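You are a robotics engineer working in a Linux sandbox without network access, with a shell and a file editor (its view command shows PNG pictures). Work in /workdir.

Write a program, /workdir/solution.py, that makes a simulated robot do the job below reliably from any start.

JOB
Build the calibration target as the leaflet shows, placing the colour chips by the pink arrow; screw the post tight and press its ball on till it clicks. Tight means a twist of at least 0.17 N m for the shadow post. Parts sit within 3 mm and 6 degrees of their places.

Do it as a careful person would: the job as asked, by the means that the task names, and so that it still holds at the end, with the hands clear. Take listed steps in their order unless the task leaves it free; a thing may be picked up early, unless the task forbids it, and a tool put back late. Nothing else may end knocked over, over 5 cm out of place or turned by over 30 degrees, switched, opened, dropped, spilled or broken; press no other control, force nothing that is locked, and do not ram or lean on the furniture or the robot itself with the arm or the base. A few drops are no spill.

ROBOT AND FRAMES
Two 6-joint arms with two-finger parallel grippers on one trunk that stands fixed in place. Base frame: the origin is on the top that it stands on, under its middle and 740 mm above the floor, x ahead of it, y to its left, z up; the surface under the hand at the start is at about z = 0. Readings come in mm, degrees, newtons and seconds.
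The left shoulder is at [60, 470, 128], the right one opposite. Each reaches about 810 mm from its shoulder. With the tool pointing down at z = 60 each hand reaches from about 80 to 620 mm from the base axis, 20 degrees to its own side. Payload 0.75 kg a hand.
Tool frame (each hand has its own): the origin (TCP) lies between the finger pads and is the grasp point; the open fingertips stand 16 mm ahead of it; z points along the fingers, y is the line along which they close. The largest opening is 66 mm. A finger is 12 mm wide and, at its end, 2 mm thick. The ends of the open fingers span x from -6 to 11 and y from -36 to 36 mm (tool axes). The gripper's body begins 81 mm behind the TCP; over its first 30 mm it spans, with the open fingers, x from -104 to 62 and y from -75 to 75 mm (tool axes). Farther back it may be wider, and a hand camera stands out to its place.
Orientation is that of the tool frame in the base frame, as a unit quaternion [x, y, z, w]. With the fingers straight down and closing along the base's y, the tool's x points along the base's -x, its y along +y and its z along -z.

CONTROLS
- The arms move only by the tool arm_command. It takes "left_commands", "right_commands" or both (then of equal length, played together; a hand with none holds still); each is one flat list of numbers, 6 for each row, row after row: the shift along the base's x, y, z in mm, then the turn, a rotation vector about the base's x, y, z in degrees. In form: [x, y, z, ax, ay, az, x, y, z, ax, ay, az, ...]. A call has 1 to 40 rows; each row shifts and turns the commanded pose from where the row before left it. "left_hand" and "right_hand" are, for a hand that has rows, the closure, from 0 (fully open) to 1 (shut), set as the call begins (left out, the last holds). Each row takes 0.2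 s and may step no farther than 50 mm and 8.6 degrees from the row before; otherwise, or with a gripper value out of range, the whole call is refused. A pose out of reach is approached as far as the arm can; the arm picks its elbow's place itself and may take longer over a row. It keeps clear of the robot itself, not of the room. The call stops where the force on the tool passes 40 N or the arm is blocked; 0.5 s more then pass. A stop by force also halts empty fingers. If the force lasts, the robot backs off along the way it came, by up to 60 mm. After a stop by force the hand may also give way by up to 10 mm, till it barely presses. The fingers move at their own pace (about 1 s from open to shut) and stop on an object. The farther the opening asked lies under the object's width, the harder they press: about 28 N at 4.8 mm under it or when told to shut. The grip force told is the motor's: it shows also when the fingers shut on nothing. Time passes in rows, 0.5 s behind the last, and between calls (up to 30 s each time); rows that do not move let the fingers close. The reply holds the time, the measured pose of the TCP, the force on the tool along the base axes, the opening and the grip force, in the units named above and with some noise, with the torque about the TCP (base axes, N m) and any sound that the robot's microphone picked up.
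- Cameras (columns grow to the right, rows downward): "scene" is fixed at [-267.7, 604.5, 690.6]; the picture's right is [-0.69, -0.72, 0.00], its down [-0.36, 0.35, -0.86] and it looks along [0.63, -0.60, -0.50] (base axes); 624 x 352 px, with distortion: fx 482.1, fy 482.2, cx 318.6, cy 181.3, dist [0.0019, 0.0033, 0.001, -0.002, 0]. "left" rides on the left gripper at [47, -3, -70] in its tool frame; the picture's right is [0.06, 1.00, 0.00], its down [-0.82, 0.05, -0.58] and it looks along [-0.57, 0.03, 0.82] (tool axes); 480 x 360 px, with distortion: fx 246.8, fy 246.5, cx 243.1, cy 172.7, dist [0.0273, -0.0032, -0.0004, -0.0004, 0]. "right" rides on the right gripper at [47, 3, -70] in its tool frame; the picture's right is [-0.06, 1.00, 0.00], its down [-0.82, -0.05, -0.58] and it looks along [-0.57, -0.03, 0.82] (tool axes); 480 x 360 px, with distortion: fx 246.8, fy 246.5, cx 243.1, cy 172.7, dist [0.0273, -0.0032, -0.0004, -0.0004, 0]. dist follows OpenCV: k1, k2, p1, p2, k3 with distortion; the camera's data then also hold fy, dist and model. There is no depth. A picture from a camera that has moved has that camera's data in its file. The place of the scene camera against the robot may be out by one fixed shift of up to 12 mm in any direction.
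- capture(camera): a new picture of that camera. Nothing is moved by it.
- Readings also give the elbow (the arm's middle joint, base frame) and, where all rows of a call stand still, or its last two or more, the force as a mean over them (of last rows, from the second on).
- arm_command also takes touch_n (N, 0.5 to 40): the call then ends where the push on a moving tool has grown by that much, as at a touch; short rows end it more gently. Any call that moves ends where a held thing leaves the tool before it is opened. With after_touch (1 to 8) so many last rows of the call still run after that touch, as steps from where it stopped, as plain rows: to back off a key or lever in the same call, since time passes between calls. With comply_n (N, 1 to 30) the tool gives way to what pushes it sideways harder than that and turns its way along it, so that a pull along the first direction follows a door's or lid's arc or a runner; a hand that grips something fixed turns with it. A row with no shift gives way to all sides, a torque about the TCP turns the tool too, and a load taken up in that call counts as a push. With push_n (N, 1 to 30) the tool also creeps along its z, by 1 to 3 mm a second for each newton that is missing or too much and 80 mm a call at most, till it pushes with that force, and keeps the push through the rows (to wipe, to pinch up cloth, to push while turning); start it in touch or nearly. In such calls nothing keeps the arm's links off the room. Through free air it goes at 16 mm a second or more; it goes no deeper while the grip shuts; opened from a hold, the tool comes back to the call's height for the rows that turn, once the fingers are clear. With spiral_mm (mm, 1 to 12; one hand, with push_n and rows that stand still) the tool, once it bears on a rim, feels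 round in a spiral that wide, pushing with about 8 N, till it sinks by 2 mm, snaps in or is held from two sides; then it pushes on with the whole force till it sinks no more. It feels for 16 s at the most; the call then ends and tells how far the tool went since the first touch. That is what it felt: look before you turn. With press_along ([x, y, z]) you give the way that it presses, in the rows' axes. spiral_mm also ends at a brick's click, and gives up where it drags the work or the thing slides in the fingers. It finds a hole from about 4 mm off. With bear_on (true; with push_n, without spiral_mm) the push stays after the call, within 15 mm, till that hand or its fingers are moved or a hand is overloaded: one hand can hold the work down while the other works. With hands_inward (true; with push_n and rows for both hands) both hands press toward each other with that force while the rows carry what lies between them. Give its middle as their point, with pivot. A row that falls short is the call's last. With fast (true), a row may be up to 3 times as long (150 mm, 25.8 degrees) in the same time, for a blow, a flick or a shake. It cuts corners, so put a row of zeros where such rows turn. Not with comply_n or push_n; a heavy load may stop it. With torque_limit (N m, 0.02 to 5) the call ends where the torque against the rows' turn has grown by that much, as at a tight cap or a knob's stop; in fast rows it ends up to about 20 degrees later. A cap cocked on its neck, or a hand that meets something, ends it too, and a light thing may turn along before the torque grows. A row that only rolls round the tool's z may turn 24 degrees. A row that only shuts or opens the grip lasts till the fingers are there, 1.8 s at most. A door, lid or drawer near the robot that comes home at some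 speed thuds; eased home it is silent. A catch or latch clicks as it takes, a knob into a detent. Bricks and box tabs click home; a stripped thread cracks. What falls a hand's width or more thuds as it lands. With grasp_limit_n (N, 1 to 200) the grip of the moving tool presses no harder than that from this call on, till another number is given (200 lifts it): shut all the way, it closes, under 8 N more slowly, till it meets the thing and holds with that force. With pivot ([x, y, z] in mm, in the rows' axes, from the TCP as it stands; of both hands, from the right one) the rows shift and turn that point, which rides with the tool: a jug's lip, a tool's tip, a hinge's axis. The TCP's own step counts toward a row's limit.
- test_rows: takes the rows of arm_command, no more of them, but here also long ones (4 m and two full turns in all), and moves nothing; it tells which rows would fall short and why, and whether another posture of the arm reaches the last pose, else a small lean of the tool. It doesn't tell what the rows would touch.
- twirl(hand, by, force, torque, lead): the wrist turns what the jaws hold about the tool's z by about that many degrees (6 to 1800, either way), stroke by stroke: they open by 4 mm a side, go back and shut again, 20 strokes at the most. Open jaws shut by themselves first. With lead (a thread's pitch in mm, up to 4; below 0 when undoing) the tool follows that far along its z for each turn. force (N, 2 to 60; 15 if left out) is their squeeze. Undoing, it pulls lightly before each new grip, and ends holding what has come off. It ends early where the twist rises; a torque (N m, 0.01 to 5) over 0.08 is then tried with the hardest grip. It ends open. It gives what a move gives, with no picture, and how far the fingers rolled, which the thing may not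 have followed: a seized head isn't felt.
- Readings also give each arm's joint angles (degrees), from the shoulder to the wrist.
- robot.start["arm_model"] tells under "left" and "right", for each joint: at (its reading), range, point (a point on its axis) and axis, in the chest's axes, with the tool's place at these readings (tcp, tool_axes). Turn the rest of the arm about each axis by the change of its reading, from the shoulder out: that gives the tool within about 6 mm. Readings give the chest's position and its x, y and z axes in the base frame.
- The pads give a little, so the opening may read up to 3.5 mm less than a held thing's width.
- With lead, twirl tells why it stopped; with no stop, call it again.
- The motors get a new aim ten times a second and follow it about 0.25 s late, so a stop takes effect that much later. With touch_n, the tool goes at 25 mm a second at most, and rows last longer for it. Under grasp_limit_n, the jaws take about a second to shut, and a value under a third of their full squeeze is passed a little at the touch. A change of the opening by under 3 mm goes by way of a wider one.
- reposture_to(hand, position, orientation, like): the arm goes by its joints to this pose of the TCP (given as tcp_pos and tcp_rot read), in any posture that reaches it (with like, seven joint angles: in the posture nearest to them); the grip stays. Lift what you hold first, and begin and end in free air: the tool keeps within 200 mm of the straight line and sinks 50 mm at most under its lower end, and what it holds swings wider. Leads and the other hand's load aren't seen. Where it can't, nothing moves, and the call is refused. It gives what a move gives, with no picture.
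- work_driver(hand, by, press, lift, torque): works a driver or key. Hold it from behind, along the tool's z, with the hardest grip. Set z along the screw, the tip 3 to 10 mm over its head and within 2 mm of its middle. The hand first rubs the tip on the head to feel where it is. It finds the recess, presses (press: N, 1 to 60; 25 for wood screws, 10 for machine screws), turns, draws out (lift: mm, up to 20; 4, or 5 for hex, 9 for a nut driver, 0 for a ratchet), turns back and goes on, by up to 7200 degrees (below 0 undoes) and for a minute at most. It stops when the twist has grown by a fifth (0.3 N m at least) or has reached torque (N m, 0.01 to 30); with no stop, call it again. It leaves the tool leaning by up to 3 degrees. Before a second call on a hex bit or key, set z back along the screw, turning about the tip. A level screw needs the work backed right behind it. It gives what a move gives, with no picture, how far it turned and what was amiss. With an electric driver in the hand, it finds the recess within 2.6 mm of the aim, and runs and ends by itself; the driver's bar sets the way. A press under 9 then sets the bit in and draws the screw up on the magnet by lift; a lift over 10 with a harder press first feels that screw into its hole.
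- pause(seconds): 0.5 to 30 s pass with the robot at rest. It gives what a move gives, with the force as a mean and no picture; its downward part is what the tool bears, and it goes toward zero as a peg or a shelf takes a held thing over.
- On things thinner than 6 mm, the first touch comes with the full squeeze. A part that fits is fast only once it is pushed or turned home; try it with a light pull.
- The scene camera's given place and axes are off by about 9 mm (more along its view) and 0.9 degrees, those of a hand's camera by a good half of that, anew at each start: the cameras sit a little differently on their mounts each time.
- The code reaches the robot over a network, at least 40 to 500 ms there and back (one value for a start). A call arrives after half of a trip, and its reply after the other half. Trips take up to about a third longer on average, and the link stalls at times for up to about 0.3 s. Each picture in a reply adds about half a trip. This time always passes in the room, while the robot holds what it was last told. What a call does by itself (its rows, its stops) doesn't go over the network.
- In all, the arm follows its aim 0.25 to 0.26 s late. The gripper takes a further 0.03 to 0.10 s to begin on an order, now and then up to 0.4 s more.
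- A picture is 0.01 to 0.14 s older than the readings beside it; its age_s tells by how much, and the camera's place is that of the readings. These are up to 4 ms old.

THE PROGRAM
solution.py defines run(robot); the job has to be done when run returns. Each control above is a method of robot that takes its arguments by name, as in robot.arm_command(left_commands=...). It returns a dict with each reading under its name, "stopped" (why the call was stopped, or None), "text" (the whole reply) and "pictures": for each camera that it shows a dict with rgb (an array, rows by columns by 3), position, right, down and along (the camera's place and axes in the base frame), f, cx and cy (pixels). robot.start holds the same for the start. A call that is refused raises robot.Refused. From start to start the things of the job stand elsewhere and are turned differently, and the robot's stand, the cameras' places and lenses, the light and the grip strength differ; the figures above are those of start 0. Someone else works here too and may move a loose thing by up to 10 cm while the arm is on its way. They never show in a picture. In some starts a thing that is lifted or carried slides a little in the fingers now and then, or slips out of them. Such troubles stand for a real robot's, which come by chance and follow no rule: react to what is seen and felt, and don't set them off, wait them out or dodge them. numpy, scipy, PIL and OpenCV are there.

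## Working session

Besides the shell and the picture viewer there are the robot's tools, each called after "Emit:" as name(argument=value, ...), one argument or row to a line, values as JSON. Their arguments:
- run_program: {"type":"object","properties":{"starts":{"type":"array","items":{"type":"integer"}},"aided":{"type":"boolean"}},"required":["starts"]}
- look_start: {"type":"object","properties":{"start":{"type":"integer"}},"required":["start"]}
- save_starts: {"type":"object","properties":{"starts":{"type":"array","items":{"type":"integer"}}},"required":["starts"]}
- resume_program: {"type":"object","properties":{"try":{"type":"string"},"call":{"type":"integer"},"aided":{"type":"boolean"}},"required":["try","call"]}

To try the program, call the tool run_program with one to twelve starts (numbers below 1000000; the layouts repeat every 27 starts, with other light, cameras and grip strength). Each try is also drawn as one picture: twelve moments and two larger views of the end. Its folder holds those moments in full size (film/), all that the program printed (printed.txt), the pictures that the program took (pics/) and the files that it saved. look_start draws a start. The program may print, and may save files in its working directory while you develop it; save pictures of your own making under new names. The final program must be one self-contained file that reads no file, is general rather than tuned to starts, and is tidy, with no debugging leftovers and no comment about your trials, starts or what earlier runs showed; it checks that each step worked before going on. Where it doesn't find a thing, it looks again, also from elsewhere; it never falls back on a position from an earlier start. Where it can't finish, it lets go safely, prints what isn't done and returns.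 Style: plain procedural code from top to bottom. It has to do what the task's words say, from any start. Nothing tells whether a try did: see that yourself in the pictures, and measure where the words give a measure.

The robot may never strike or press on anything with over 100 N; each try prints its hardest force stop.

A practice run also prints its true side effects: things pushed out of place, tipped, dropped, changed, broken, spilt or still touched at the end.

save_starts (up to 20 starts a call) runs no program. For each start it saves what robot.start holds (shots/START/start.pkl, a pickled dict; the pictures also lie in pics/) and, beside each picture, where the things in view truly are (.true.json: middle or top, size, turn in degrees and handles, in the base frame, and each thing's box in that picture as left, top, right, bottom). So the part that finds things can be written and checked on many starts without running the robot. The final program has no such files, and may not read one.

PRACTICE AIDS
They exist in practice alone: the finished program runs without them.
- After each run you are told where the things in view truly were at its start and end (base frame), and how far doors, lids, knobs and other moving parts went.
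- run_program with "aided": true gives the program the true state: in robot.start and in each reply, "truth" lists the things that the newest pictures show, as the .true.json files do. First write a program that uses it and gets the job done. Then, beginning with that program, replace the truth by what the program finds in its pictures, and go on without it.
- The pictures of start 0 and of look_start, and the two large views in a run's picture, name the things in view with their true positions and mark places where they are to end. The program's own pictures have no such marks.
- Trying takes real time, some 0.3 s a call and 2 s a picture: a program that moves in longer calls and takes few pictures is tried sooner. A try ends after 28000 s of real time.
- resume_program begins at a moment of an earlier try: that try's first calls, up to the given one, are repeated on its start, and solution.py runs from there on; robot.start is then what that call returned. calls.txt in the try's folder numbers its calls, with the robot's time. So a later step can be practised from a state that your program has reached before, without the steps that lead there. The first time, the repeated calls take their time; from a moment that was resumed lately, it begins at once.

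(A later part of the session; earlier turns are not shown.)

Emit:
run_program(
  starts=[12,13,14,5,18,22],
  aided=true,
)

```text
start 12: the program ran to its end; ended at 128 s after 84 calls; force stops 0; side effects: none; picture: runs/006_start12/film.png
truly, at the start (base frame, mm): target plate middle [297.0, -222.0, 30.0], turned 71.0 degrees; black target ring middle [497.0, -342.0, 17.0], turned -179.0 degrees; grey target ring middle [402.0, -402.0, 17.0], turned 25.0 degrees; white target ring middle [297.0, -525.0, 13.0], turned 82.0 degrees; red colour chip middle [396.0, 43.0, 19.0], turned -92.0 degrees; orange colour chip middle [312.0, 95.0, 9.0], turned -14.0 degrees; yellow colour chip middle [208.0, 64.0, 9.0], turned 59.0 degrees; green colour chip middle [490.0, -4.0, 19.0], turned 1.0 degrees; blue colour chip middle [350.0, -47.0, 19.0], turned -96.0 degrees; purple colour chip middle [273.0, -3.0, 19.0], turned 20.0 degrees; shadow post middle [222.0, -456.0, 42.0], turned 126.0 degrees; post ball middle [412.0, -544.0, 10.0], turned -33.0 degrees; blue t-shirt middle [508.0, 408.0, 39.0], its own corners (two of the hem, then the upper outer ends) [[569.0, 433.0, 5.0], [518.0, 386.0, 5.0], [401.0, 419.0, 5.0], [484.0, 448.0, 5.0]], the middle of its top edge [492.0, 428.0, 82.0], 17% lying open; target kit board middle [360.0, -232.0, 8.0], turned -90.0 degrees; laundry basket middle [490.0, 287.0, 38.0], turned -180.0 degrees; orange t-shirt middle [480.0, 189.0, 39.0], its own corners (two of the hem, then the upper outer ends) [[475.0, 108.0, 6.0], [457.0, 184.0, 5.0], [578.0, 205.0, 5.0], [407.0, 128.0, 7.0]], the middle of its top edge [533.0, 281.0, 6.0], 17% lying open
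truly, at the end (base frame, mm): target plate middle [297.0, -222.0, 30.0], turned 71.0 degrees; black target ring middle [497.0, -342.0, 17.0], turned -179.0 degrees; grey target ring middle [402.0, -402.0, 17.0], turned 25.0 degrees; white target ring middle [297.0, -525.0, 13.0], turned 82.0 degrees; red colour chip middle [396.0, 43.0, 19.0], turned -92.0 degrees; orange colour chip middle [312.0, 95.0, 9.0], turned -14.0 degrees; yellow colour chip middle [208.0, 64.0, 9.0], turned 59.0 degrees; green colour chip middle [490.0, -4.0, 19.0], turned 1.0 degrees; blue colour chip middle [350.0, -47.0, 19.0], turned -96.0 degrees; purple colour chip middle [273.0, -3.0, 19.0], turned 20.0 degrees; shadow post middle [222.0, -456.0, 42.0], turned 126.0 degrees; post ball middle [412.0, -544.0, 10.0], turned -33.0 degrees; blue t-shirt middle [508.0, 408.0, 39.0], its own corners (two of the hem, then the upper outer ends) [[569.0, 433.0, 5.0], [518.0, 386.0, 5.0], [401.0, 419.0, 5.0], [484.0, 448.0, 5.0]], the middle of its top edge [492.0, 428.0, 82.0], 17% lying open; laundry basket middle [490.0, 287.0, 38.0], turned -180.0 degrees; target kit board middle [360.0, -232.0, 8.0], turned -90.0 degrees; orange t-shirt middle [480.0, 189.0, 39.0], its own corners (two of the hem, then the upper outer ends) [[475.0, 108.0, 6.0], [457.0, 184.0, 5.0], [578.0, 205.0, 5.0], [407.0, 128.0, 7.0]], the middle of its top edge [533.0, 281.0, 6.0], 17% lying open
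mount [ 49.24   0.66 -76.7  -26.81 -28.82  90.18]
plate True [ 292.97 -237.57   23.14   -1.73    1.77   12.3 ]
cal True off [ 0.    0.15  0.13 -0.51 -2.94  1.11] mount [ 49.26   0.43 -77.34 -26.86 -28.79  90.22] level [ 0.06 -0.16 -1.97 -0.33 -0.12  0.  ] plate [ 306.53 -223.15   26.      0.      0.     10.84] {'name': 'target plate', 'centre': [297.0, -222.0, 30.0], 'size': [180.0, 159.0, 40.0], 'yaw': 71.0, 'tilt': 0, 'foot_top_z': [10.0, 50.0]}
calls 29
black target ring [(np.float64(4.7), np.float64(2.3)), (np.float64(3.4), np.float64(0.6)), (np.float64(0.9), np.float64(0.4))]
black target ring [(np.float64(3.1), np.float64(1.9)), (np.float64(2.5), np.float64(0.3)), (np.float64(2.5), np.float64(0.3))]
red colour chip [(np.float64(9.5), np.float64(2.0)), (np.float64(6.4), np.float64(0.5)), (np.float64(0.5), np.float64(0.4))]
red colour chip [(np.float64(5.4), np.float64(0.6)), (np.float64(1.7), np.float64(0.4)), (np.float64(0.9), np.float64(0.2))]
blue colour chip [(np.float64(6.8), np.float64(0.7)), (np.float64(1.5), np.float64(0.3)), (np.float64(0.4), np.float64(0.2))]
blue colour chip [(np.float64(2.4), np.float64(1.8)), (np.float64(4.6), np.float64(0.6)), (np.float64(0.9), np.float64(0.3))]
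cpu 2.0 calls 84

start 13: the program ran to its end; ended at 113 s after 87 calls; force stops 1, the hardest at 40 N; side effects: none; picture: runs/006_start13/film.png
truly, at the start (base frame, mm): target plate middle [394.0, -194.0, 30.0], turned 136.0 degrees; black target ring middle [135.0, -171.0, 7.0], turned 145.0 degrees; grey target ring middle [203.0, -247.0, 14.0], turned 140.0 degrees; white target ring middle [452.0, -413.0, 17.0], turned -96.0 degrees; red colour chip middle [488.0, -25.0, 19.0], turned -92.0 degrees; orange colour chip middle [355.0, -7.0, 19.0], turned 82.0 degrees; yellow colour chip middle [257.0, 110.0, 9.0], turned -130.0 degrees; green colour chip middle [430.0, -47.0, 19.0], turned -70.0 degrees; blue colour chip middle [350.0, -47.0, 19.0], turned -96.0 degrees; purple colour chip middle [270.0, -47.0, 19.0], turned -79.0 degrees; shadow post middle [493.0, -488.0, 42.0], turned -156.0 degrees; post ball middle [254.0, -458.0, 20.0], turned -18.0 degrees; target kit board middle [360.0, -232.0, 8.0], turned -90.0 degrees; orange t-shirt middle [480.0, 189.0, 39.0], its own corners (two of the hem, then the upper outer ends) [[475.0, 108.0, 6.0], [457.0, 184.0, 5.0], [578.0, 206.0, 5.0], [407.0, 128.0, 7.0]], the middle of its top edge [533.0, 281.0, 6.0], 17% lying open; leaflet middle [630.0, -188.0, 133.0], turned -90.0 degrees; laundry basket middle [490.0, 288.0, 38.0], turned -180.0 degrees
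truly, at the end (base frame, mm): target plate middle [394.0, -194.0, 30.0], turned 136.0 degrees; black target ring middle [135.0, -171.0, 7.0], turned 145.0 degrees; grey target ring middle [203.0, -247.0, 14.0], turned 140.0 degrees; white target ring middle [452.0, -413.0, 17.0], turned -96.0 degrees; red colour chip middle [488.0, -25.0, 19.0], turned -92.0 degrees; orange colour chip middle [355.0, -7.0, 19.0], turned 82.0 degrees; yellow colour chip middle [257.0, 110.0, 9.0], turned -130.0 degrees; green colour chip middle [430.0, -47.0, 19.0], turned -70.0 degrees; blue colour chip middle [350.0, -47.0, 19.0], turned -96.0 degrees; purple colour chip middle [270.0, -47.0, 19.0], turned -79.0 degrees; shadow post middle [493.0, -488.0, 42.0], turned -156.0 degrees; post ball middle [254.0, -458.0, 20.0], turned -18.0 degrees; target kit board middle [360.0, -232.0, 8.0], turned -90.0 degrees; orange t-shirt middle [480.0, 189.0, 39.0], its own corners (two of the hem, then the upper outer ends) [[475.0, 108.0, 6.0], [457.0, 184.0, 5.0], [578.0, 206.0, 5.0], [407.0, 128.0, 7.0]], the middle of its top edge [533.0, 281.0, 6.0], 17% lying open
   [stopped] 10 arm_command stopped in row 6 (right hand): the force on the tool passed its limit at 40 N (the readings are from after the stop) (hand on the other arm); the commanded pose is now the measured one
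mount [ 38.46   1.54 -67.65 -27.28 -28.74  90.81]
plate True [ 393.34 -191.26   27.65   -0.19   -0.47   16.07]
cal True off [ 0.   -0.09  0.21  0.14  0.21  0.5 ] mount [ 38.53   1.33 -67.68 -27.54 -28.7   90.87] level [-0.03  0.04  0.21  0.08  0.07  0.  ] plate [ 392.43 -193.93   26.      0.      0.     75.58] {'name': 'target plate', 'centre': [394.0, -194.0, 30.0], 'size': [180.0, 159.0, 40.0], 'yaw': 136.0, 'tilt': 0, 'foot_top_z': [10.0, 50.0]}
calls 32
black target ring [(np.float64(6.4), np.float64(2.6)), (np.float64(2.8), np.float64(0.5)), (np.float64(1.2), np.float64(0.3))]
black target ring [(np.float64(1.8), np.float64(1.6)), (np.float64(0.8), np.float64(0.4)), (np.float64(0.8), np.float64(0.5))]
red colour chip [(np.float64(4.1), np.float64(1.6)), (np.float64(6.8), np.float64(0.7)), (np.float64(1.3), np.float64(0.7))]
red colour chip [(np.float64(4.4), np.float64(0.8)), (np.float64(1.8), np.float64(0.3)), (np.float64(1.0), np.float64(0.1))]
blue colour chip [(np.float64(1.5), np.float64(0.7)), (np.float64(2.4), np.float64(0.4)), (np.float64(1.7), np.float64(0.2))]
blue colour chip [(np.float64(76.5), np.float64(67.1)), (np.float64(12.8), np.float64(3.4)), (np.float64(2.7), np.float64(0.4))]
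cpu 2.1 calls 87

start 14: the program ran to its end; ended at 140 s after 84 calls; force stops 0; side effects: none; picture: runs/006_start14/film.png
truly, at the start (base frame, mm): target plate middle [180.0, -245.0, 26.0], turned 24.0 degrees; black target ring middle [460.0, -144.0, 17.0], turned -7.0 degrees; grey target ring middle [486.0, -300.0, 17.0], turned -32.0 degrees; white target ring middle [399.0, -413.0, 17.0], turned 159.0 degrees; red colour chip middle [397.0, -27.0, 19.0], turned 82.0 degrees; orange colour chip middle [350.0, 13.0, 19.0], turned -105.0 degrees; yellow colour chip middle [308.0, 1.0, 19.0], turned -169.0 degrees; green colour chip middle [500.0, -104.0, 19.0], turned 78.0 degrees; blue colour chip middle [349.0, -47.0, 19.0], turned -97.0 degrees; purple colour chip middle [279.0, -83.0, 19.0], turned -166.0 degrees; shadow post middle [372.0, -178.0, 42.0], turned 142.0 degrees; post ball middle [412.0, -314.0, 20.0], turned -158.0 degrees; blue t-shirt middle [508.0, 408.0, 39.0], its own corners (two of the hem, then the upper outer ends) [[569.0, 433.0, 5.0], [518.0, 386.0, 5.0], [401.0, 419.0, 5.0], [484.0, 448.0, 5.0]], the middle of its top edge [492.0, 428.0, 82.0], 17% lying open; laundry basket middle [490.0, 287.0, 38.0], turned -180.0 degrees; target kit board middle [356.0, -233.0, 8.0], turned -91.0 degrees; orange t-shirt middle [480.0, 189.0, 39.0], its own corners (two of the hem, then the upper outer ends) [[475.0, 108.0, 6.0], [457.0, 184.0, 5.0], [578.0, 205.0, 5.0], [407.0, 128.0, 7.0]], the middle of its top edge [533.0, 281.0, 6.0], 17% lying open
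truly, at the end (base frame, mm): target plate middle [180.0, -245.0, 26.0], turned 24.0 degrees; black target ring middle [460.0, -144.0, 17.0], turned -7.0 degrees; grey target ring middle [486.0, -300.0, 17.0], turned -32.0 degrees; white target ring middle [399.0, -413.0, 17.0], turned 159.0 degrees; red colour chip middle [397.0, -27.0, 19.0], turned 82.0 degrees; orange colour chip middle [350.0, 13.0, 19.0], turned -105.0 degrees; yellow colour chip middle [308.0, 1.0, 19.0], turned -169.0 degrees; green colour chip middle [500.0, -104.0, 19.0], turned 78.0 degrees; blue colour chip middle [355.0, -131.0, 19.0], turned -112.0 degrees; purple colour chip middle [279.0, -83.0, 19.0], turned -166.0 degrees; shadow post middle [372.0, -178.0, 42.0], turned 142.0 degrees; post ball middle [412.0, -314.0, 20.0], turned -158.0 degrees; target kit board middle [356.0, -233.0, 8.0], turned -91.0 degrees; blue t-shirt middle [508.0, 408.0, 39.0], its own corners (two of the hem, then the upper outer ends) [[569.0, 433.0, 5.0], [518.0, 386.0, 5.0], [401.0, 419.0, 5.0], [484.0, 448.0, 5.0]], the middle of its top edge [492.0, 428.0, 82.0], 17% lying open; leaflet middle [630.0, -188.0, 133.0], turned -90.0 degrees; laundry basket middle [490.0, 287.0, 38.0], turned -180.0 degrees
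mount [ 44.66   3.45 -64.36 -27.22 -28.45  89.91]
plate True [ 166.06 -255.7    23.08   -1.08   -1.67   27.48]
cal True off [-0.    0.21  0.13 -2.75 -2.74  3.98] mount [ 44.72   3.38 -64.57 -27.36 -28.2   90.07] level [0. 0. 0. 0. 0. 0.] plate [ 192.16 -247.77   21.78    1.73   -4.49  -37.16] {'name': 'target plate', 'centre': [180.0, -245.0, 26.0], 'size': [180.0, 159.0, 40.0], 'yaw': 24.0, 'tilt': 5, 'foot_top_z': [-4.0, 56.0]}
calls 29
black target ring [(np.float64(5.5), np.float64(2.2)), (np.float64(3.6), np.float64(0.6)), (np.float64(1.3), np.float64(0.2))]
black target ring [(np.float64(6.8), np.float64(1.8)), (np.float64(8.0), np.float64(0.6)), (np.float64(1.1), np.float64(0.1))]
red colour chip [(np.float64(6.9), np.float64(2.0)), (np.float64(4.0), np.float64(1.0)), (np.float64(4.7), np.float64(0.3))]
red colour chip [(np.float64(4.4), np.float64(0.4)), (np.float64(1.6), np.float64(0.6)), (np.float64(1.0), np.float64(0.3))]
blue colour chip [(np.float64(7.4), np.float64(0.5)), (np.float64(5.5), np.float64(0.5)), (np.float64(0.7), np.float64(0.5))]
blue colour chip [(np.float64(4.7), np.float64(1.6)), (np.float64(4.2), np.float64(0.3)), (np.float64(2.2), np.float64(0.3))]
cpu 2.1 calls 84

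start 5: the program ran to its end; ended at 164 s after 85 calls; force stops 0; side effects: none; picture: runs/006_start5/film.png
truly, at the start (base frame, mm): target plate middle [360.0, -187.0, 30.0], turned -90.0 degrees; black target ring middle [204.0, -228.0, 13.0], turned 69.0 degrees; grey target ring middle [107.0, -327.0, 7.0], turned 121.0 degrees; white target ring middle [471.0, -383.0, 17.0], turned -19.0 degrees; red colour chip middle [411.0, 36.0, 19.0], turned 73.0 degrees; orange colour chip middle [329.0, 5.0, 19.0], turned 140.0 degrees; yellow colour chip middle [243.0, 45.0, 19.0], turned 150.0 degrees; green colour chip middle [430.0, -47.0, 19.0], turned -70.0 degrees; blue colour chip middle [350.0, -47.0, 19.0], turned -96.0 degrees; purple colour chip middle [216.0, -32.0, 19.0], turned -17.0 degrees; shadow post middle [386.0, -335.0, 42.0], turned 11.0 degrees; post ball middle [186.0, -122.0, 10.0], turned 116.0 degrees; orange t-shirt middle [480.0, 189.0, 39.0], its own corners (two of the hem, then the upper outer ends) [[475.0, 108.0, 6.0], [457.0, 184.0, 5.0], [578.0, 205.0, 5.0], [407.0, 128.0, 7.0]], the middle of its top edge [533.0, 281.0, 6.0], 17% lying open; target kit board middle [360.0, -232.0, 8.0], turned -90.0 degrees; leaflet middle [629.0, -225.0, 133.0], turned -89.0 degrees; laundry basket middle [490.0, 287.0, 38.0], turned -180.0 degrees
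truly, at the end (base frame, mm): target plate middle [360.0, -187.0, 30.0], turned -90.0 degrees; black target ring middle [204.0, -228.0, 13.0], turned 69.0 degrees; grey target ring middle [107.0, -327.0, 7.0], turned 121.0 degrees; white target ring middle [471.0, -383.0, 17.0], turned -19.0 degrees; red colour chip middle [411.0, 36.0, 19.0], turned 73.0 degrees; orange colour chip middle [329.0, 5.0, 19.0], turned 140.0 degrees; yellow colour chip middle [243.0, 45.0, 19.0], turned 150.0 degrees; green colour chip middle [430.0, -47.0, 19.0], turned -70.0 degrees; blue colour chip middle [350.0, -47.0, 19.0], turned -96.0 degrees; purple colour chip middle [216.0, -32.0, 19.0], turned -17.0 degrees; shadow post middle [386.0, -335.0, 42.0], turned 11.0 degrees; post ball middle [186.0, -122.0, 10.0], turned 116.0 degrees; target kit board middle [360.0, -232.0, 8.0], turned -90.0 degrees; blue t-shirt middle [508.0, 408.0, 39.0], its own corners (two of the hem, then the upper outer ends) [[569.0, 433.0, 5.0], [518.0, 386.0, 5.0], [401.0, 419.0, 5.0], [484.0, 448.0, 5.0]], the middle of its top edge [492.0, 428.0, 82.0], 17% lying open; laundry basket middle [490.0, 287.0, 38.0], turned -180.0 degrees; orange t-shirt middle [480.0, 189.0, 39.0], its own corners (two of the hem, then the upper outer ends) [[475.0, 108.0, 6.0], [457.0, 184.0, 5.0], [578.0, 205.0, 5.0], [407.0, 128.0, 7.0]], the middle of its top edge [533.0, 281.0, 6.0], 17% lying open
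mount [ 47.66   6.43 -73.26 -26.85 -28.82  89.85]
plate True [ 357.38 -212.71   24.35   -3.      2.3    27.35]
cal True off [ 0.    0.18  0.13  1.9  -3.61 -3.38] mount [ 47.98   6.66 -74.16 -26.88 -28.76  89.8 ] level [ 0.11 -0.07 -1.38 -0.15 -0.25  0.  ] plate [ 367.89 -181.7    26.     -0.      0.   -149.36] {'name': 'target plate', 'centre': [360.0, -187.0, 30.0], 'size': [180.0, 159.0, 40.0], 'yaw': -90.0, 'tilt': 0, 'foot_top_z': [10.0, 50.0]}
calls 30
black target ring [(np.float64(6.5), np.float64(2.0)), (np.float64(1.7), np.float64(0.3)), (np.float64(1.4), np.float64(0.4))]
black target ring [(np.float64(2.0), np.float64(1.6)), (np.float64(1.4), np.float64(0.2)), (np.float64(1.0), np.float64(0.3))]
red colour chip [(np.float64(6.2), np.float64(1.4)), (np.float64(5.7), np.float64(0.5)), (np.float64(3.1), np.float64(0.5))]
red colour chip [(np.float64(4.4), np.float64(0.8)), (np.float64(1.6), np.float64(0.4)), (np.float64(2.2), np.float64(0.5))]
blue colour chip [(np.float64(2.6), np.float64(0.5)), (np.float64(1.1), np.float64(0.1)), (np.float64(1.7), np.float64(0.4))]
blue colour chip [(np.float64(3.6), np.float64(1.9)), (np.float64(5.2), np.float64(0.4)), (np.float64(2.9), np.float64(0.4))]
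cpu 2.0 calls 85

start 18: the program ran to its end; ended at 112 s after 87 calls; force stops 1, the hardest at 40 N; side effects: none; picture: runs/006_start18/film.png
truly, at the start (base frame, mm): target plate middle [355.0, -188.0, 30.0], turned -90.0 degrees; black target ring middle [199.0, -292.0, 14.0], turned -24.0 degrees; grey target ring middle [305.0, -507.0, 17.0], turned 162.0 degrees; white target ring middle [272.0, -347.0, 17.0], turned -77.0 degrees; red colour chip middle [425.0, 34.0, 19.0], turned 105.0 degrees; orange colour chip middle [347.0, 36.0, 19.0], turned -132.0 degrees; yellow colour chip middle [230.0, 73.0, 11.0], turned -116.0 degrees; green colour chip middle [426.0, -49.0, 19.0], turned -70.0 degrees; blue colour chip middle [237.0, -44.0, 19.0], turned -110.0 degrees; purple colour chip middle [168.0, -5.0, 9.0], turned -158.0 degrees; shadow post middle [486.0, -384.0, 42.0], turned -64.0 degrees; post ball middle [455.0, -508.0, 20.0], turned -72.0 degrees; target kit board middle [355.0, -233.0, 8.0], turned -90.0 degrees; orange t-shirt middle [480.0, 189.0, 39.0], its own corners (two of the hem, then the upper outer ends) [[475.0, 108.0, 6.0], [457.0, 184.0, 5.0], [578.0, 205.0, 5.0], [407.0, 128.0, 7.0]], the middle of its top edge [533.0, 281.0, 6.0], 17% lying open; leaflet middle [623.0, -166.0, 133.0], turned -91.0 degrees; laundry basket middle [490.0, 287.0, 38.0], turned -180.0 degrees
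truly, at the end (base frame, mm): target plate middle [355.0, -188.0, 30.0], turned -90.0 degrees; black target ring middle [199.0, -292.0, 14.0], turned -24.0 degrees; grey target ring middle [305.0, -507.0, 17.0], turned 162.0 degrees; white target ring middle [272.0, -347.0, 17.0], turned -77.0 degrees; red colour chip middle [425.0, 34.0, 19.0], turned 105.0 degrees; orange colour chip middle [347.0, 36.0, 19.0], turned -132.0 degrees; yellow colour chip middle [230.0, 73.0, 11.0], turned -116.0 degrees; green colour chip middle [426.0, -49.0, 19.0], turned -70.0 degrees; blue colour chip middle [237.0, -44.0, 19.0], turned -110.0 degrees; purple colour chip middle [168.0, -5.0, 9.0], turned -158.0 degrees; shadow post middle [486.0, -384.0, 42.0], turned -64.0 degrees; post ball middle [455.0, -508.0, 20.0], turned -72.0 degrees; target kit board middle [355.0, -233.0, 8.0], turned -90.0 degrees; orange t-shirt middle [480.0, 189.0, 39.0], its own corners (two of the hem, then the upper outer ends) [[475.0, 108.0, 6.0], [457.0, 184.0, 5.0], [578.0, 205.0, 5.0], [407.0, 128.0, 7.0]], the middle of its top edge [533.0, 281.0, 6.0], 17% lying open; leaflet middle [623.0, -166.0, 133.0], turned -91.0 degrees; laundry basket middle [490.0, 287.0, 38.0], turned -180.0 degrees
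   [stopped] 6 arm_command stopped in row 5 (left hand): the force on the tool passed its limit at 40 N (the readings are from after the stop); the commanded pose is now the measured one
mount [ 49.9    8.09 -71.3  -26.96 -28.46  90.36]
plate True [ 341.89 -177.35   30.16    3.42    1.14   30.65]
cal True off [ 0.   -0.26  0.14 -3.41 -0.28  1.33] mount [ 50.04   8.2  -71.67 -27.16 -28.38  90.45] level [-0.11 -0.19 -3.03 -0.39  0.22 -0.  ] plate [ 360.69 -195.7    26.      0.      0.   -151.26] {'name': 'target plate', 'centre': [355.0, -188.0, 30.0], 'size': [180.0, 159.0, 40.0], 'yaw': -90.0, 'tilt': 0, 'foot_top_z': [10.0, 50.0]}
calls 32
black target ring [(np.float64(4.2), np.float64(0.9)), (np.float64(0.8), np.float64(0.1)), (np.float64(2.7), np.float64(0.3))]
black target ring [(np.float64(4.5), np.float64(1.0)), (np.float64(2.5), np.float64(0.3)), (np.float64(2.4), np.float64(0.3))]
red colour chip [(np.float64(8.0), np.float64(1.9)), (np.float64(6.2), np.float64(0.9)), (np.float64(1.1), np.float64(0.4))]
red colour chip [(np.float64(4.3), np.float64(0.5)), (np.float64(1.9), np.float64(0.7)), (np.float64(2.2), np.float64(0.5))]
blue colour chip [(np.float64(79.5), np.float64(13.7)), (np.float64(79.4), np.float64(13.7)), (np.float64(79.4), np.float64(13.7))]
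blue colour chip [(np.float64(87.4), np.float64(75.6)), (np.float64(87.4), np.float64(75.6)), (np.float64(87.4), np.float64(75.6))]
cpu 2.1 calls 87

start 22: the program ran to its end; ended at 132 s after 84 calls; force stops 0; side effects: none; picture: runs/006_start22/film.png
truly, at the start (base frame, mm): target plate middle [209.0, -203.0, 28.0], turned -132.0 degrees; black target ring middle [202.0, -447.0, 13.0], turned 129.0 degrees; grey target ring middle [369.0, -393.0, 17.0], turned 61.0 degrees; white target ring middle [475.0, -434.0, 17.0], turned 69.0 degrees; red colour chip middle [447.0, 18.0, 19.0], turned -160.0 degrees; orange colour chip middle [385.0, 39.0, 19.0], turned 133.0 degrees; yellow colour chip middle [265.0, 85.0, 9.0], turned 99.0 degrees; green colour chip middle [438.0, -99.0, 19.0], turned -85.0 degrees; blue colour chip middle [358.0, -24.0, 19.0], turned 0.0 degrees; purple colour chip middle [187.0, -36.0, 11.0], turned -39.0 degrees; shadow post middle [416.0, -532.0, 32.0], turned 19.0 degrees; post ball middle [213.0, -352.0, 20.0], turned -70.0 degrees; blue t-shirt middle [508.0, 408.0, 39.0], its own corners (two of the hem, then the upper outer ends) [[569.0, 433.0, 5.0], [518.0, 386.0, 5.0], [401.0, 419.0, 5.0], [484.0, 448.0, 5.0]], the middle of its top edge [492.0, 428.0, 82.0], 17% lying open; target kit board middle [360.0, -232.0, 8.0], turned -90.0 degrees; laundry basket middle [490.0, 287.0, 38.0], turned -180.0 degrees; orange t-shirt middle [480.0, 189.0, 39.0], its own corners (two of the hem, then the upper outer ends) [[475.0, 108.0, 6.0], [457.0, 184.0, 5.0], [578.0, 205.0, 5.0], [407.0, 128.0, 7.0]], the middle of its top edge [533.0, 281.0, 6.0], 17% lying open
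truly, at the end (base frame, mm): target plate middle [209.0, -203.0, 28.0], turned -132.0 degrees; black target ring middle [202.0, -447.0, 13.0], turned 129.0 degrees; grey target ring middle [369.0, -393.0, 17.0], turned 61.0 degrees; white target ring middle [475.0, -434.0, 17.0], turned 69.0 degrees; red colour chip middle [447.0, 18.0, 19.0], turned -160.0 degrees; orange colour chip middle [385.0, 39.0, 19.0], turned 133.0 degrees; yellow colour chip middle [265.0, 85.0, 9.0], turned 99.0 degrees; green colour chip middle [401.0, -60.0, 19.0], turned -82.0 degrees; blue colour chip middle [358.0, -24.0, 19.0], turned 0.0 degrees; purple colour chip middle [187.0, -36.0, 11.0], turned -39.0 degrees; shadow post middle [416.0, -532.0, 32.0], turned 19.0 degrees; post ball middle [213.0, -352.0, 20.0], turned -70.0 degrees; target kit board middle [360.0, -232.0, 8.0], turned -90.0 degrees; blue t-shirt middle [508.0, 408.0, 39.0], its own corners (two of the hem, then the upper outer ends) [[569.0, 433.0, 5.0], [518.0, 386.0, 5.0], [401.0, 419.0, 5.0], [484.0, 448.0, 5.0]], the middle of its top edge [492.0, 428.0, 82.0], 17% lying open; laundry basket middle [490.0, 287.0, 38.0], turned -180.0 degrees; orange t-shirt middle [480.0, 189.0, 39.0], its own corners (two of the hem, then the upper outer ends) [[475.0, 108.0, 6.0], [457.0, 184.0, 5.0], [578.0, 205.0, 5.0], [407.0, 128.0, 7.0]], the middle of its top edge [533.0, 281.0, 6.0], 17% lying open
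mount [ 47.23   6.74 -72.43 -26.89 -28.76  90.51]
plate True [ 201.27 -208.65   23.84   -1.78   -4.36   49.01]
cal True off [-0.    0.46 -0.13 -1.25 -1.22  1.04] mount [ 47.46   6.98 -72.54 -26.93 -28.72  90.56] level [0. 0. 0. 0. 0. 0.] plate [ 214.9  -204.5    24.04   -8.68   -0.92  167.49] {'name': 'target plate', 'centre': [209.0, -203.0, 28.0], 'size': [180.0, 159.0, 40.0], 'yaw': -132.0, 'tilt': 6, 'foot_top_z': [-5.0, 61.0]}
calls 29
black target ring [(np.float64(4.8), np.float64(0.6)), (np.float64(1.7), np.float64(0.3)), (np.float64(2.3), np.float64(0.5))]
black target ring [(np.float64(2.2), np.float64(0.9)), (np.float64(1.5), np.float64(0.2)), (np.float64(2.8), np.float64(0.4))]
red colour chip [(np.float64(6.2), np.float64(2.2)), (np.float64(6.6), np.float64(0.8)), (np.float64(1.0), np.float64(0.4))]
red colour chip [(np.float64(3.9), np.float64(0.7)), (np.float64(2.8), np.float64(0.6)), (np.float64(1.0), np.float64(0.4))]
blue colour chip [(np.float64(2.2), np.float64(2.1)), (np.float64(2.7), np.float64(0.7)), (np.float64(5.1), np.float64(0.4))]
blue colour chip [(np.float64(3.2), np.float64(2.3)), (np.float64(1.8), np.float64(0.4)), (np.float64(1.1), np.float64(0.3))]
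cpu 2.1 calls 84
```

```bash
cd /workdir && ls -la . src dev runs && cat src/10_core.py
```

```text
.:
total 68
drwxr-xr-x  9 agent agent  4096 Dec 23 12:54 .
drwxr-xr-x 22 root  root   4096 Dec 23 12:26 ..
drwxr-xr-x  2 agent agent  4096 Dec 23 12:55 __pycache__
drwxr-xr-x  2 agent agent  4096 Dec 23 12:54 dev
drwxr-xr-x  2 agent agent  4096 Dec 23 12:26 pics
drwxr-xr-x 14 agent agent  4096 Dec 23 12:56 runs
drwxr-xr-x 32 agent agent  4096 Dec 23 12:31 shots
-rw-r--r--  1 agent agent 31571 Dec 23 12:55 solution.py
drwxr-xr-x  2 agent agent  4096 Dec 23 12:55 src
drwxr-xr-x  3 agent agent  4096 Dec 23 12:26 start0

dev:
total 10916
drwxr-xr-x 2 agent agent    4096 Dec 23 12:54 .
drwxr-xr-x 9 agent agent    4096 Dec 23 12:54 ..
-rw-r--r-- 1 agent agent  892944 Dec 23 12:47 a.png
-rw-r--r-- 1 agent agent 1583929 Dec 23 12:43 b.png
-rw-r--r-- 1 agent agent    3314 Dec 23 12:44 ba.py
-rw-r--r-- 1 agent agent    4834 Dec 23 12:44 ba10.pkl
-rw-r--r-- 1 agent agent    4834 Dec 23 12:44 ba3.pkl
-rw-r--r-- 1 agent agent    4834 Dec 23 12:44 ba4.pkl
-rw-r--r-- 1 agent agent    4834 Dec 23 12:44 ba7.pkl
-rwxr-xr-x 1 agent agent     166 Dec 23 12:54 build.sh
-rw-r--r-- 1 agent agent    1488 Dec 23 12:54 exp1.py
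-rw-r--r-- 1 agent agent    2921 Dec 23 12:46 fing.py
-rw-r--r-- 1 agent agent    2005 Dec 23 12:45 kcal.py
-rw-r--r-- 1 agent agent    1790 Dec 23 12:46 kcal2.py
-rw-r--r-- 1 agent agent    1066 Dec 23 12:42 kin.py
-rw-r--r-- 1 agent agent 2898081 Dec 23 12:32 m0.png
-rw-r--r-- 1 agent agent 2818094 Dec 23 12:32 m1.png
-rw-r--r-- 1 agent agent 2875670 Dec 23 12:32 m2.png
-rw-r--r-- 1 agent agent     600 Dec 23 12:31 mont.py
-rw-r--r-- 1 agent agent    2321 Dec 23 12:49 play.py
-rw-r--r-- 1 agent agent     970 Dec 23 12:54 rec.py
-rw-r--r-- 1 agent agent    1106 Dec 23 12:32 tab.py
-rw-r--r-- 1 agent agent     694 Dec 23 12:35 u.py
-rw-r--r-- 1 agent agent    2898 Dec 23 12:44 vis0.py

runs:
total 56
drwxr-xr-x 14 agent agent 4096 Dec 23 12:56 .
drwxr-xr-x  9 agent agent 4096 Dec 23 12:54 ..
drwxr-xr-x  3 agent agent 4096 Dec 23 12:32 003_start13
drwxr-xr-x  4 agent agent 4096 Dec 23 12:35 004_start0
drwxr-xr-x  4 agent agent 4096 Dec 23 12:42 005_start10
drwxr-xr-x  4 agent agent 4096 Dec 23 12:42 005_start3
drwxr-xr-x  4 agent agent 4096 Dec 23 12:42 005_start4
drwxr-xr-x  4 agent agent 4096 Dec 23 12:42 005_start7
drwxr-xr-x  4 agent agent 4096 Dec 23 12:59 006_start12
drwxr-xr-x  4 agent agent 4096 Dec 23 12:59 006_start13
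drwxr-xr-x  4 agent agent 4096 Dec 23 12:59 006_start14
drwxr-xr-x  4 agent agent 4096 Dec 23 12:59 006_start18
drwxr-xr-x  4 agent agent 4096 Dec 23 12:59 006_start22
drwxr-xr-x  4 agent agent 4096 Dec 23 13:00 006_start5

src:
total 44
drwxr-xr-x 2 agent agent  4096 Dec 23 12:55 .
drwxr-xr-x 9 agent agent  4096 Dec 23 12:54 ..
-rw-r--r-- 1 agent agent 11518 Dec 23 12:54 10_core.py
-rw-r--r-- 1 agent agent  8402 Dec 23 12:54 20_vision.py
-rw-r--r-- 1 agent agent  9193 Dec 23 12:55 30_plate.py
"""Builds the calibration target: three rings, six colour chips, the shadow post and its ball.

Lengths are in mm, angles in degrees and poses are 4 x 4 matrices. The right hand does the work
and is guided by its own camera, which is first calibrated on its fingers and on the plate.
The dict w holds all that is known about the robot and the table.
"""
import cv2
import numpy as np
from numpy.linalg import inv, norm
from scipy.ndimage import map_coordinates
from scipy.optimize import least_squares
from scipy.spatial.transform import Rotation

JOINTS = [0, 1, 3, 4, 5, 6]
DEAD_BAND = np.array([0.25, 0.53, 0.40, 0.13, 0.10, 0.25])
MAX_GAP = 66.0
TRAVEL_Z = 165.0


class Unfinished(Exception):
    """A step of the job could not be done."""


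# ---------------------------------------------------------------- geometry

def pose(rotation=None, position=(0, 0, 0)):
    result = np.eye(4)
    if rotation is not None:
        result[:3, :3] = rotation
    result[:3, 3] = position
    return result


def turn(vector):
    return Rotation.from_rotvec(vector, degrees=True).as_matrix()


def turn_vector(rotation):
    return Rotation.from_matrix(rotation).as_rotvec(degrees=True)


def yawed(angle, position=(0, 0, 0)):
    return pose(turn([0, 0, angle]), position)


def shift(x, y, z):
    return pose(None, (x, y, z))


def from_six(six):
    return pose(turn(six[3:]), six[:3])


def to_six(transform):
    return np.r_[transform[:3, 3], turn_vector(transform[:3, :3])]


def apply(transform, points):
    return np.asarray(points, float) @ transform[:3, :3].T + transform[:3, 3]


def unit(vectors):
    return vectors / np.maximum(norm(vectors, axis=-1, keepdims=True), 1e-9)


def angle_between(a, b):
    return np.degrees(np.arccos(np.clip(unit(np.asarray(a, float)) @ unit(np.asarray(b, float)), -1, 1)))


def tilt_of(transform):
    return angle_between(transform[:3, 2], [0, 0, 1])


def hand_down(yaw, pitch=0.0, roll=0.0):
    """Tool axes with the fingers down; the camera looks toward yaw, and pitch raises its gaze."""
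    return turn([0, 0, yaw]) @ turn([0, -pitch, 0]) @ turn([roll, 0, 0]) @ np.diag([-1.0, 1.0, -1.0])


def circle(count):
    angles = np.arange(count) * 2 * np.pi / count
    return np.c_[np.cos(angles), np.sin(angles), np.zeros(count)]


def box_corners(half_x, half_y, bottom, top):
    return np.array([[x, y, z] for x in (-half_x, half_x) for y in (-half_y, half_y) for z in (bottom, top)], float)


# ---------------------------------------------------------------- kinematics

def read_arm(start, side):
    model = start["arm_model"][side]
    chest = pose(Rotation.from_matrix(np.transpose(start["chest axes"])).as_matrix(), start["chest position"])
    tool = pose(Rotation.from_matrix(np.transpose(model["tool_axes"])).as_matrix(), model["tcp"])
    return {"at": np.array(model["at"])[JOINTS], "range": np.array(model["range"])[JOINTS],
            "points": apply(chest, model["point"])[JOINTS],
            "axes": unit(np.array(model["axis"])[JOINTS] @ chest[:3, :3].T), "tool": chest @ tool}


def chain(arm, joints):
    """Tool poses and their Jacobians for rows of joint angles."""
    frames = np.tile(np.eye(4), (len(joints), 1, 1))
    axes, points = [], []
    for j, (axis, point) in enumerate(zip(arm["axes"], arm["points"])):
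        axes.append(frames[:, :3, :3] @ axis)
        points.append(frames[:, :3, :3] @ point + frames[:, :3, 3])
        step = np.tile(np.eye(4), (len(joints), 1, 1))
        step[:, :3, :3] = turn(np.outer(joints[:, j] - arm["at"][j], axis))
        step[:, :3, 3] = point - step[:, :3, :3] @ point
        frames = frames @ step
    frames = frames @ arm["tool"]
    axes, points = np.stack(axes, 1), np.stack(points, 1)
    sweeps = np.radians(np.cross(axes, frames[:, None, :3, 3] - points))
    return frames, np.concatenate([sweeps, axes], 2).transpose(0, 2, 1)


def forward(arm, joints):
    frames = chain(arm, np.atleast_2d(joints))[0]
    return frames if np.ndim(joints) == 2 else frames[0]


def inverse(arm, targets, seeds):
    """Joint angles for a stack of tool poses, and whether each is reached."""
    joints = np.array(np.broadcast_to(seeds, (len(targets), 6)), float)
    for _ in range(25):
        frames, jacobian = chain(arm, joints)
        error = np.c_[targets[:, :3, 3] - frames[:, :3, 3],
                      turn_vector(targets[:, :3, :3] @ frames[:, :3, :3].transpose(0, 2, 1))]
        if np.abs(error).max() < 0.002:
            break
        across = jacobian.transpose(0, 2, 1)
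        step = np.linalg.solve(across @ jacobian + 0.002 * np.eye(6), across @ error[..., None])[..., 0]
        joints += step * np.minimum(1, 25 / np.maximum(np.abs(step).max(1, keepdims=True), 1e-9))
    return joints, np.abs(error).max(1) < 0.05


def true_tool(w, joints=None):
    """Where the tool really is at these joint readings."""
    return w["level"] @ forward(w["arm"], (w["joints"] if joints is None else joints) + w["offsets"])


def reach(w, targets):
    """Joint readings for a stack of true tool poses, and each one's room to the joint limits."""
    targets = inv(w["level"]) @ targets
    outward = targets[:, :2, 3] - 200 * targets[:, :2, 2] - w["arm"]["points"][0, :2]
    bearing = np.degrees(np.arctan2(outward[:, 1], outward[:, 0]))
    heading = np.degrees(np.arctan2(-targets[:, 0, 1], targets[:, 1, 1]))
    seeds = np.tile([0.0, 10, 85, 0, 80, 0], (len(targets), 1))
    seeds[:, 0], seeds[:, 5] = bearing, bearing - heading
    joints, reached = inverse(w["arm"], targets, seeds)
    joints = (joints - w["offsets"] + 180) % 360 - 180
    limits = w["arm"]["range"].copy()
    limits[2, 0], limits[3], limits[4, 0] = 22, (-80, 80), 12
    room = np.minimum(joints - limits[:, 0], limits[:, 1] - joints).min(1)
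    return joints, np.where(reached, room, -99.0)


# ---------------------------------------------------------------- motion

def read_pose(reply, side):
    return pose(Rotation.from_quat(reply[side + "_tcp_rot"]).as_matrix(), reply[side + "_tcp_pos"])


def take_reading(w, reply):
    seed = np.array(reply["right_joint angles"])[JOINTS]
    w["joints"] = inverse(w["arm"], read_pose(reply, "right")[None], seed)[0][0]
    w["gap"] = reply["right_finger_gap"]
    w["reply"] = reply
    return reply


def rows_between(poses):
    rows = []
    for a, b in zip(poses[:-1], poses[1:]):
        row = np.r_[b[:3, 3] - a[:3, 3], turn_vector(b[:3, :3] @ a[:3, :3].T)]
        count = int(max(norm(row[:3]) / 49, norm(row[3:]) / 8.5)) + 1
        rows += [row / count] * count
    return rows


def send(w, rows, gap=None, **options):
    if gap is not None:
        options["right_hand"] = float(np.clip(1 - gap / MAX_GAP, 0, 1))
    for first in range(0, len(rows), 40):
        numbers = [float(x) for x in np.ravel(rows[first:first + 40])]
        reply = take_reading(w, w["robot"].arm_command(right_commands=numbers, **options))
        if reply["stopped"]:
            break
    return reply


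def follow(w, path, gap=None, **options):
    """Runs through rows of joint angles, aiming past each by the joints' dead band."""
    before, slack = w["joints"], w["slack"]
    aims, last = [before + slack], before
    for joints in path:
        slack = np.where(np.abs(joints - last) > 0.02, np.sign(joints - last) * DEAD_BAND, slack)
        if len(aims) == 1:
            aims.append(before + slack)
        aims.append(joints + slack)
        last = joints
    reply = send(w, rows_between(forward(w["arm"], np.array(aims))), gap, **options)
    moved = (w["joints"] - before) * np.sign(slack) > 0.1
    w["slack"] = np.where(moved, slack, np.clip(slack + last - w["joints"], -DEAD_BAND, DEAD_BAND))
    w["aim"] = aims[-1]
    return reply


def glide(w, target, step=20.0, gap=None, **options):
    """Moves the tool along a straight line to a true pose."""
    here = true_tool(w)
    travel, swing = target[:3, 3] - here[:3, 3], turn_vector(target[:3, :3] @ here[:3, :3].T)
    count = int(max(norm(travel) / step, norm(swing) / 6)) + 1
    stops = np.array([pose(turn(swing * s) @ here[:3, :3], here[:3, 3] + travel * s)
                      for s in np.arange(1, count + 1) / count])
    joints, reached = inverse(w["arm"], inv(w["level"]) @ stops, w["joints"] + w["offsets"])
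    if not reached.any():
        raise Unfinished("a move is out of the arm's reach")
    return follow(w, joints[reached] - w["offsets"], gap, **options)


def settle(w, target, within=0.5, tries=3):
    """Corrects the tool's place until it is near enough to the target."""
    for _ in range(tries):
        error = to_six(inv(target) @ true_tool(w))
        if norm(error[:3]) < within and norm(error[3:]) < 2 * within:
            break
        glide(w, target)


def sweep(w, start, goal):
    """Joint angles from one posture to another, with the tool never dipping below its ends."""
    ends = true_tool(w, np.array([start, goal]))
    coarse = true_tool(w, np.linspace(start, goal, 21))
    length = norm(np.diff(coarse[:, :3, 3], axis=0), axis=1).max() * 20
    swing = norm(turn_vector(coarse[1:, :3, :3] @ coarse[:-1, :3, :3].transpose(0, 2, 1)), axis=1).max() * 20
    count = int(max(length / 42, swing / 7.8)) + 1
    path = np.linspace(start, goal, count + 1)[1:]
    frames = true_tool(w, path)
    frames[:, 2, 3] = np.maximum(frames[:, 2, 3], ends[:, 2, 3].min())
    lifted, reached = inverse(w["arm"], inv(w["level"]) @ frames, path + w["offsets"])
    return list(np.where(reached[:, None], lifted - w["offsets"], path))


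def raised(w, joints, height):
    """The posture with the tool that high, drawn in toward the shoulder if its reach needs that."""
    frame = true_tool(w, joints)
    if frame[2, 3] >= height:
        return joints
    inward = np.r_[unit(w["arm"]["points"][0, :2] - frame[:2, 3]), 0]
    options = np.array([shift(*(inward * d + [0, 0, height - frame[2, 3]])) @ frame for d in (0, 15, 30, 50, 80, -30)])
    found, room = reach(w, options)
    found[:, 5] = joints[5] + (found[:, 5] - joints[5] + 180) % 360 - 180
    return found[np.argmax(room > 0)] if (room > 0).any() else joints


def travel(w, target, gap=None):
    """Goes to a true pose, over the top of everything on the table."""
    goal, room = reach(w, target[None])
    if room[0] < 0:
        raise Unfinished("a place is out of the arm's reach")
    here = true_tool(w)
    near = norm(here[:2, 3] - target[:2, 3]) < 25 and np.abs(goal[0] - w["joints"]).max() < 35
    stops = [w["joints"], goal[0]]
    if not near:
        stops[1:1] = [raised(w, w["joints"], TRAVEL_Z), raised(w, goal[0], TRAVEL_Z)]
    path = [q for a, b in zip(stops[:-1], stops[1:]) if np.abs(a - b).max() > 0.01 for q in sweep(w, a, b)]
    reply = follow(w, path or [goal[0]], gap)
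    if reply["stopped"] and norm(true_tool(w)[:3, 3] - target[:3, 3]) > 15:
        glide(w, shift(0, 0, 25) @ true_tool(w))
        follow(w, sweep(w, w["joints"], goal[0]))


def set_gap(w, gap, **options):
    return send(w, [np.zeros(6)], gap, **options)


def park_left_arm(w):
    """Lifts the left hand and takes it out to its own side, clear of the right arm."""
    here = read_pose(w["robot"].start, "left")
    shoulder = read_arm(w["robot"].start, "left")["points"][0]
    if abs(here[1, 3] - shoulder[1]) > 100:
        high = pose(here[:3, :3], [here[0, 3], here[1, 3], max(here[2, 3], 250)])
        aside = pose(here[:3, :3], [shoulder[0] + 300, shoulder[1], high[2, 3]])
        w["robot"].arm_command(left_commands=[float(x) for x in np.ravel(rows_between([here, high, aside]))])
```

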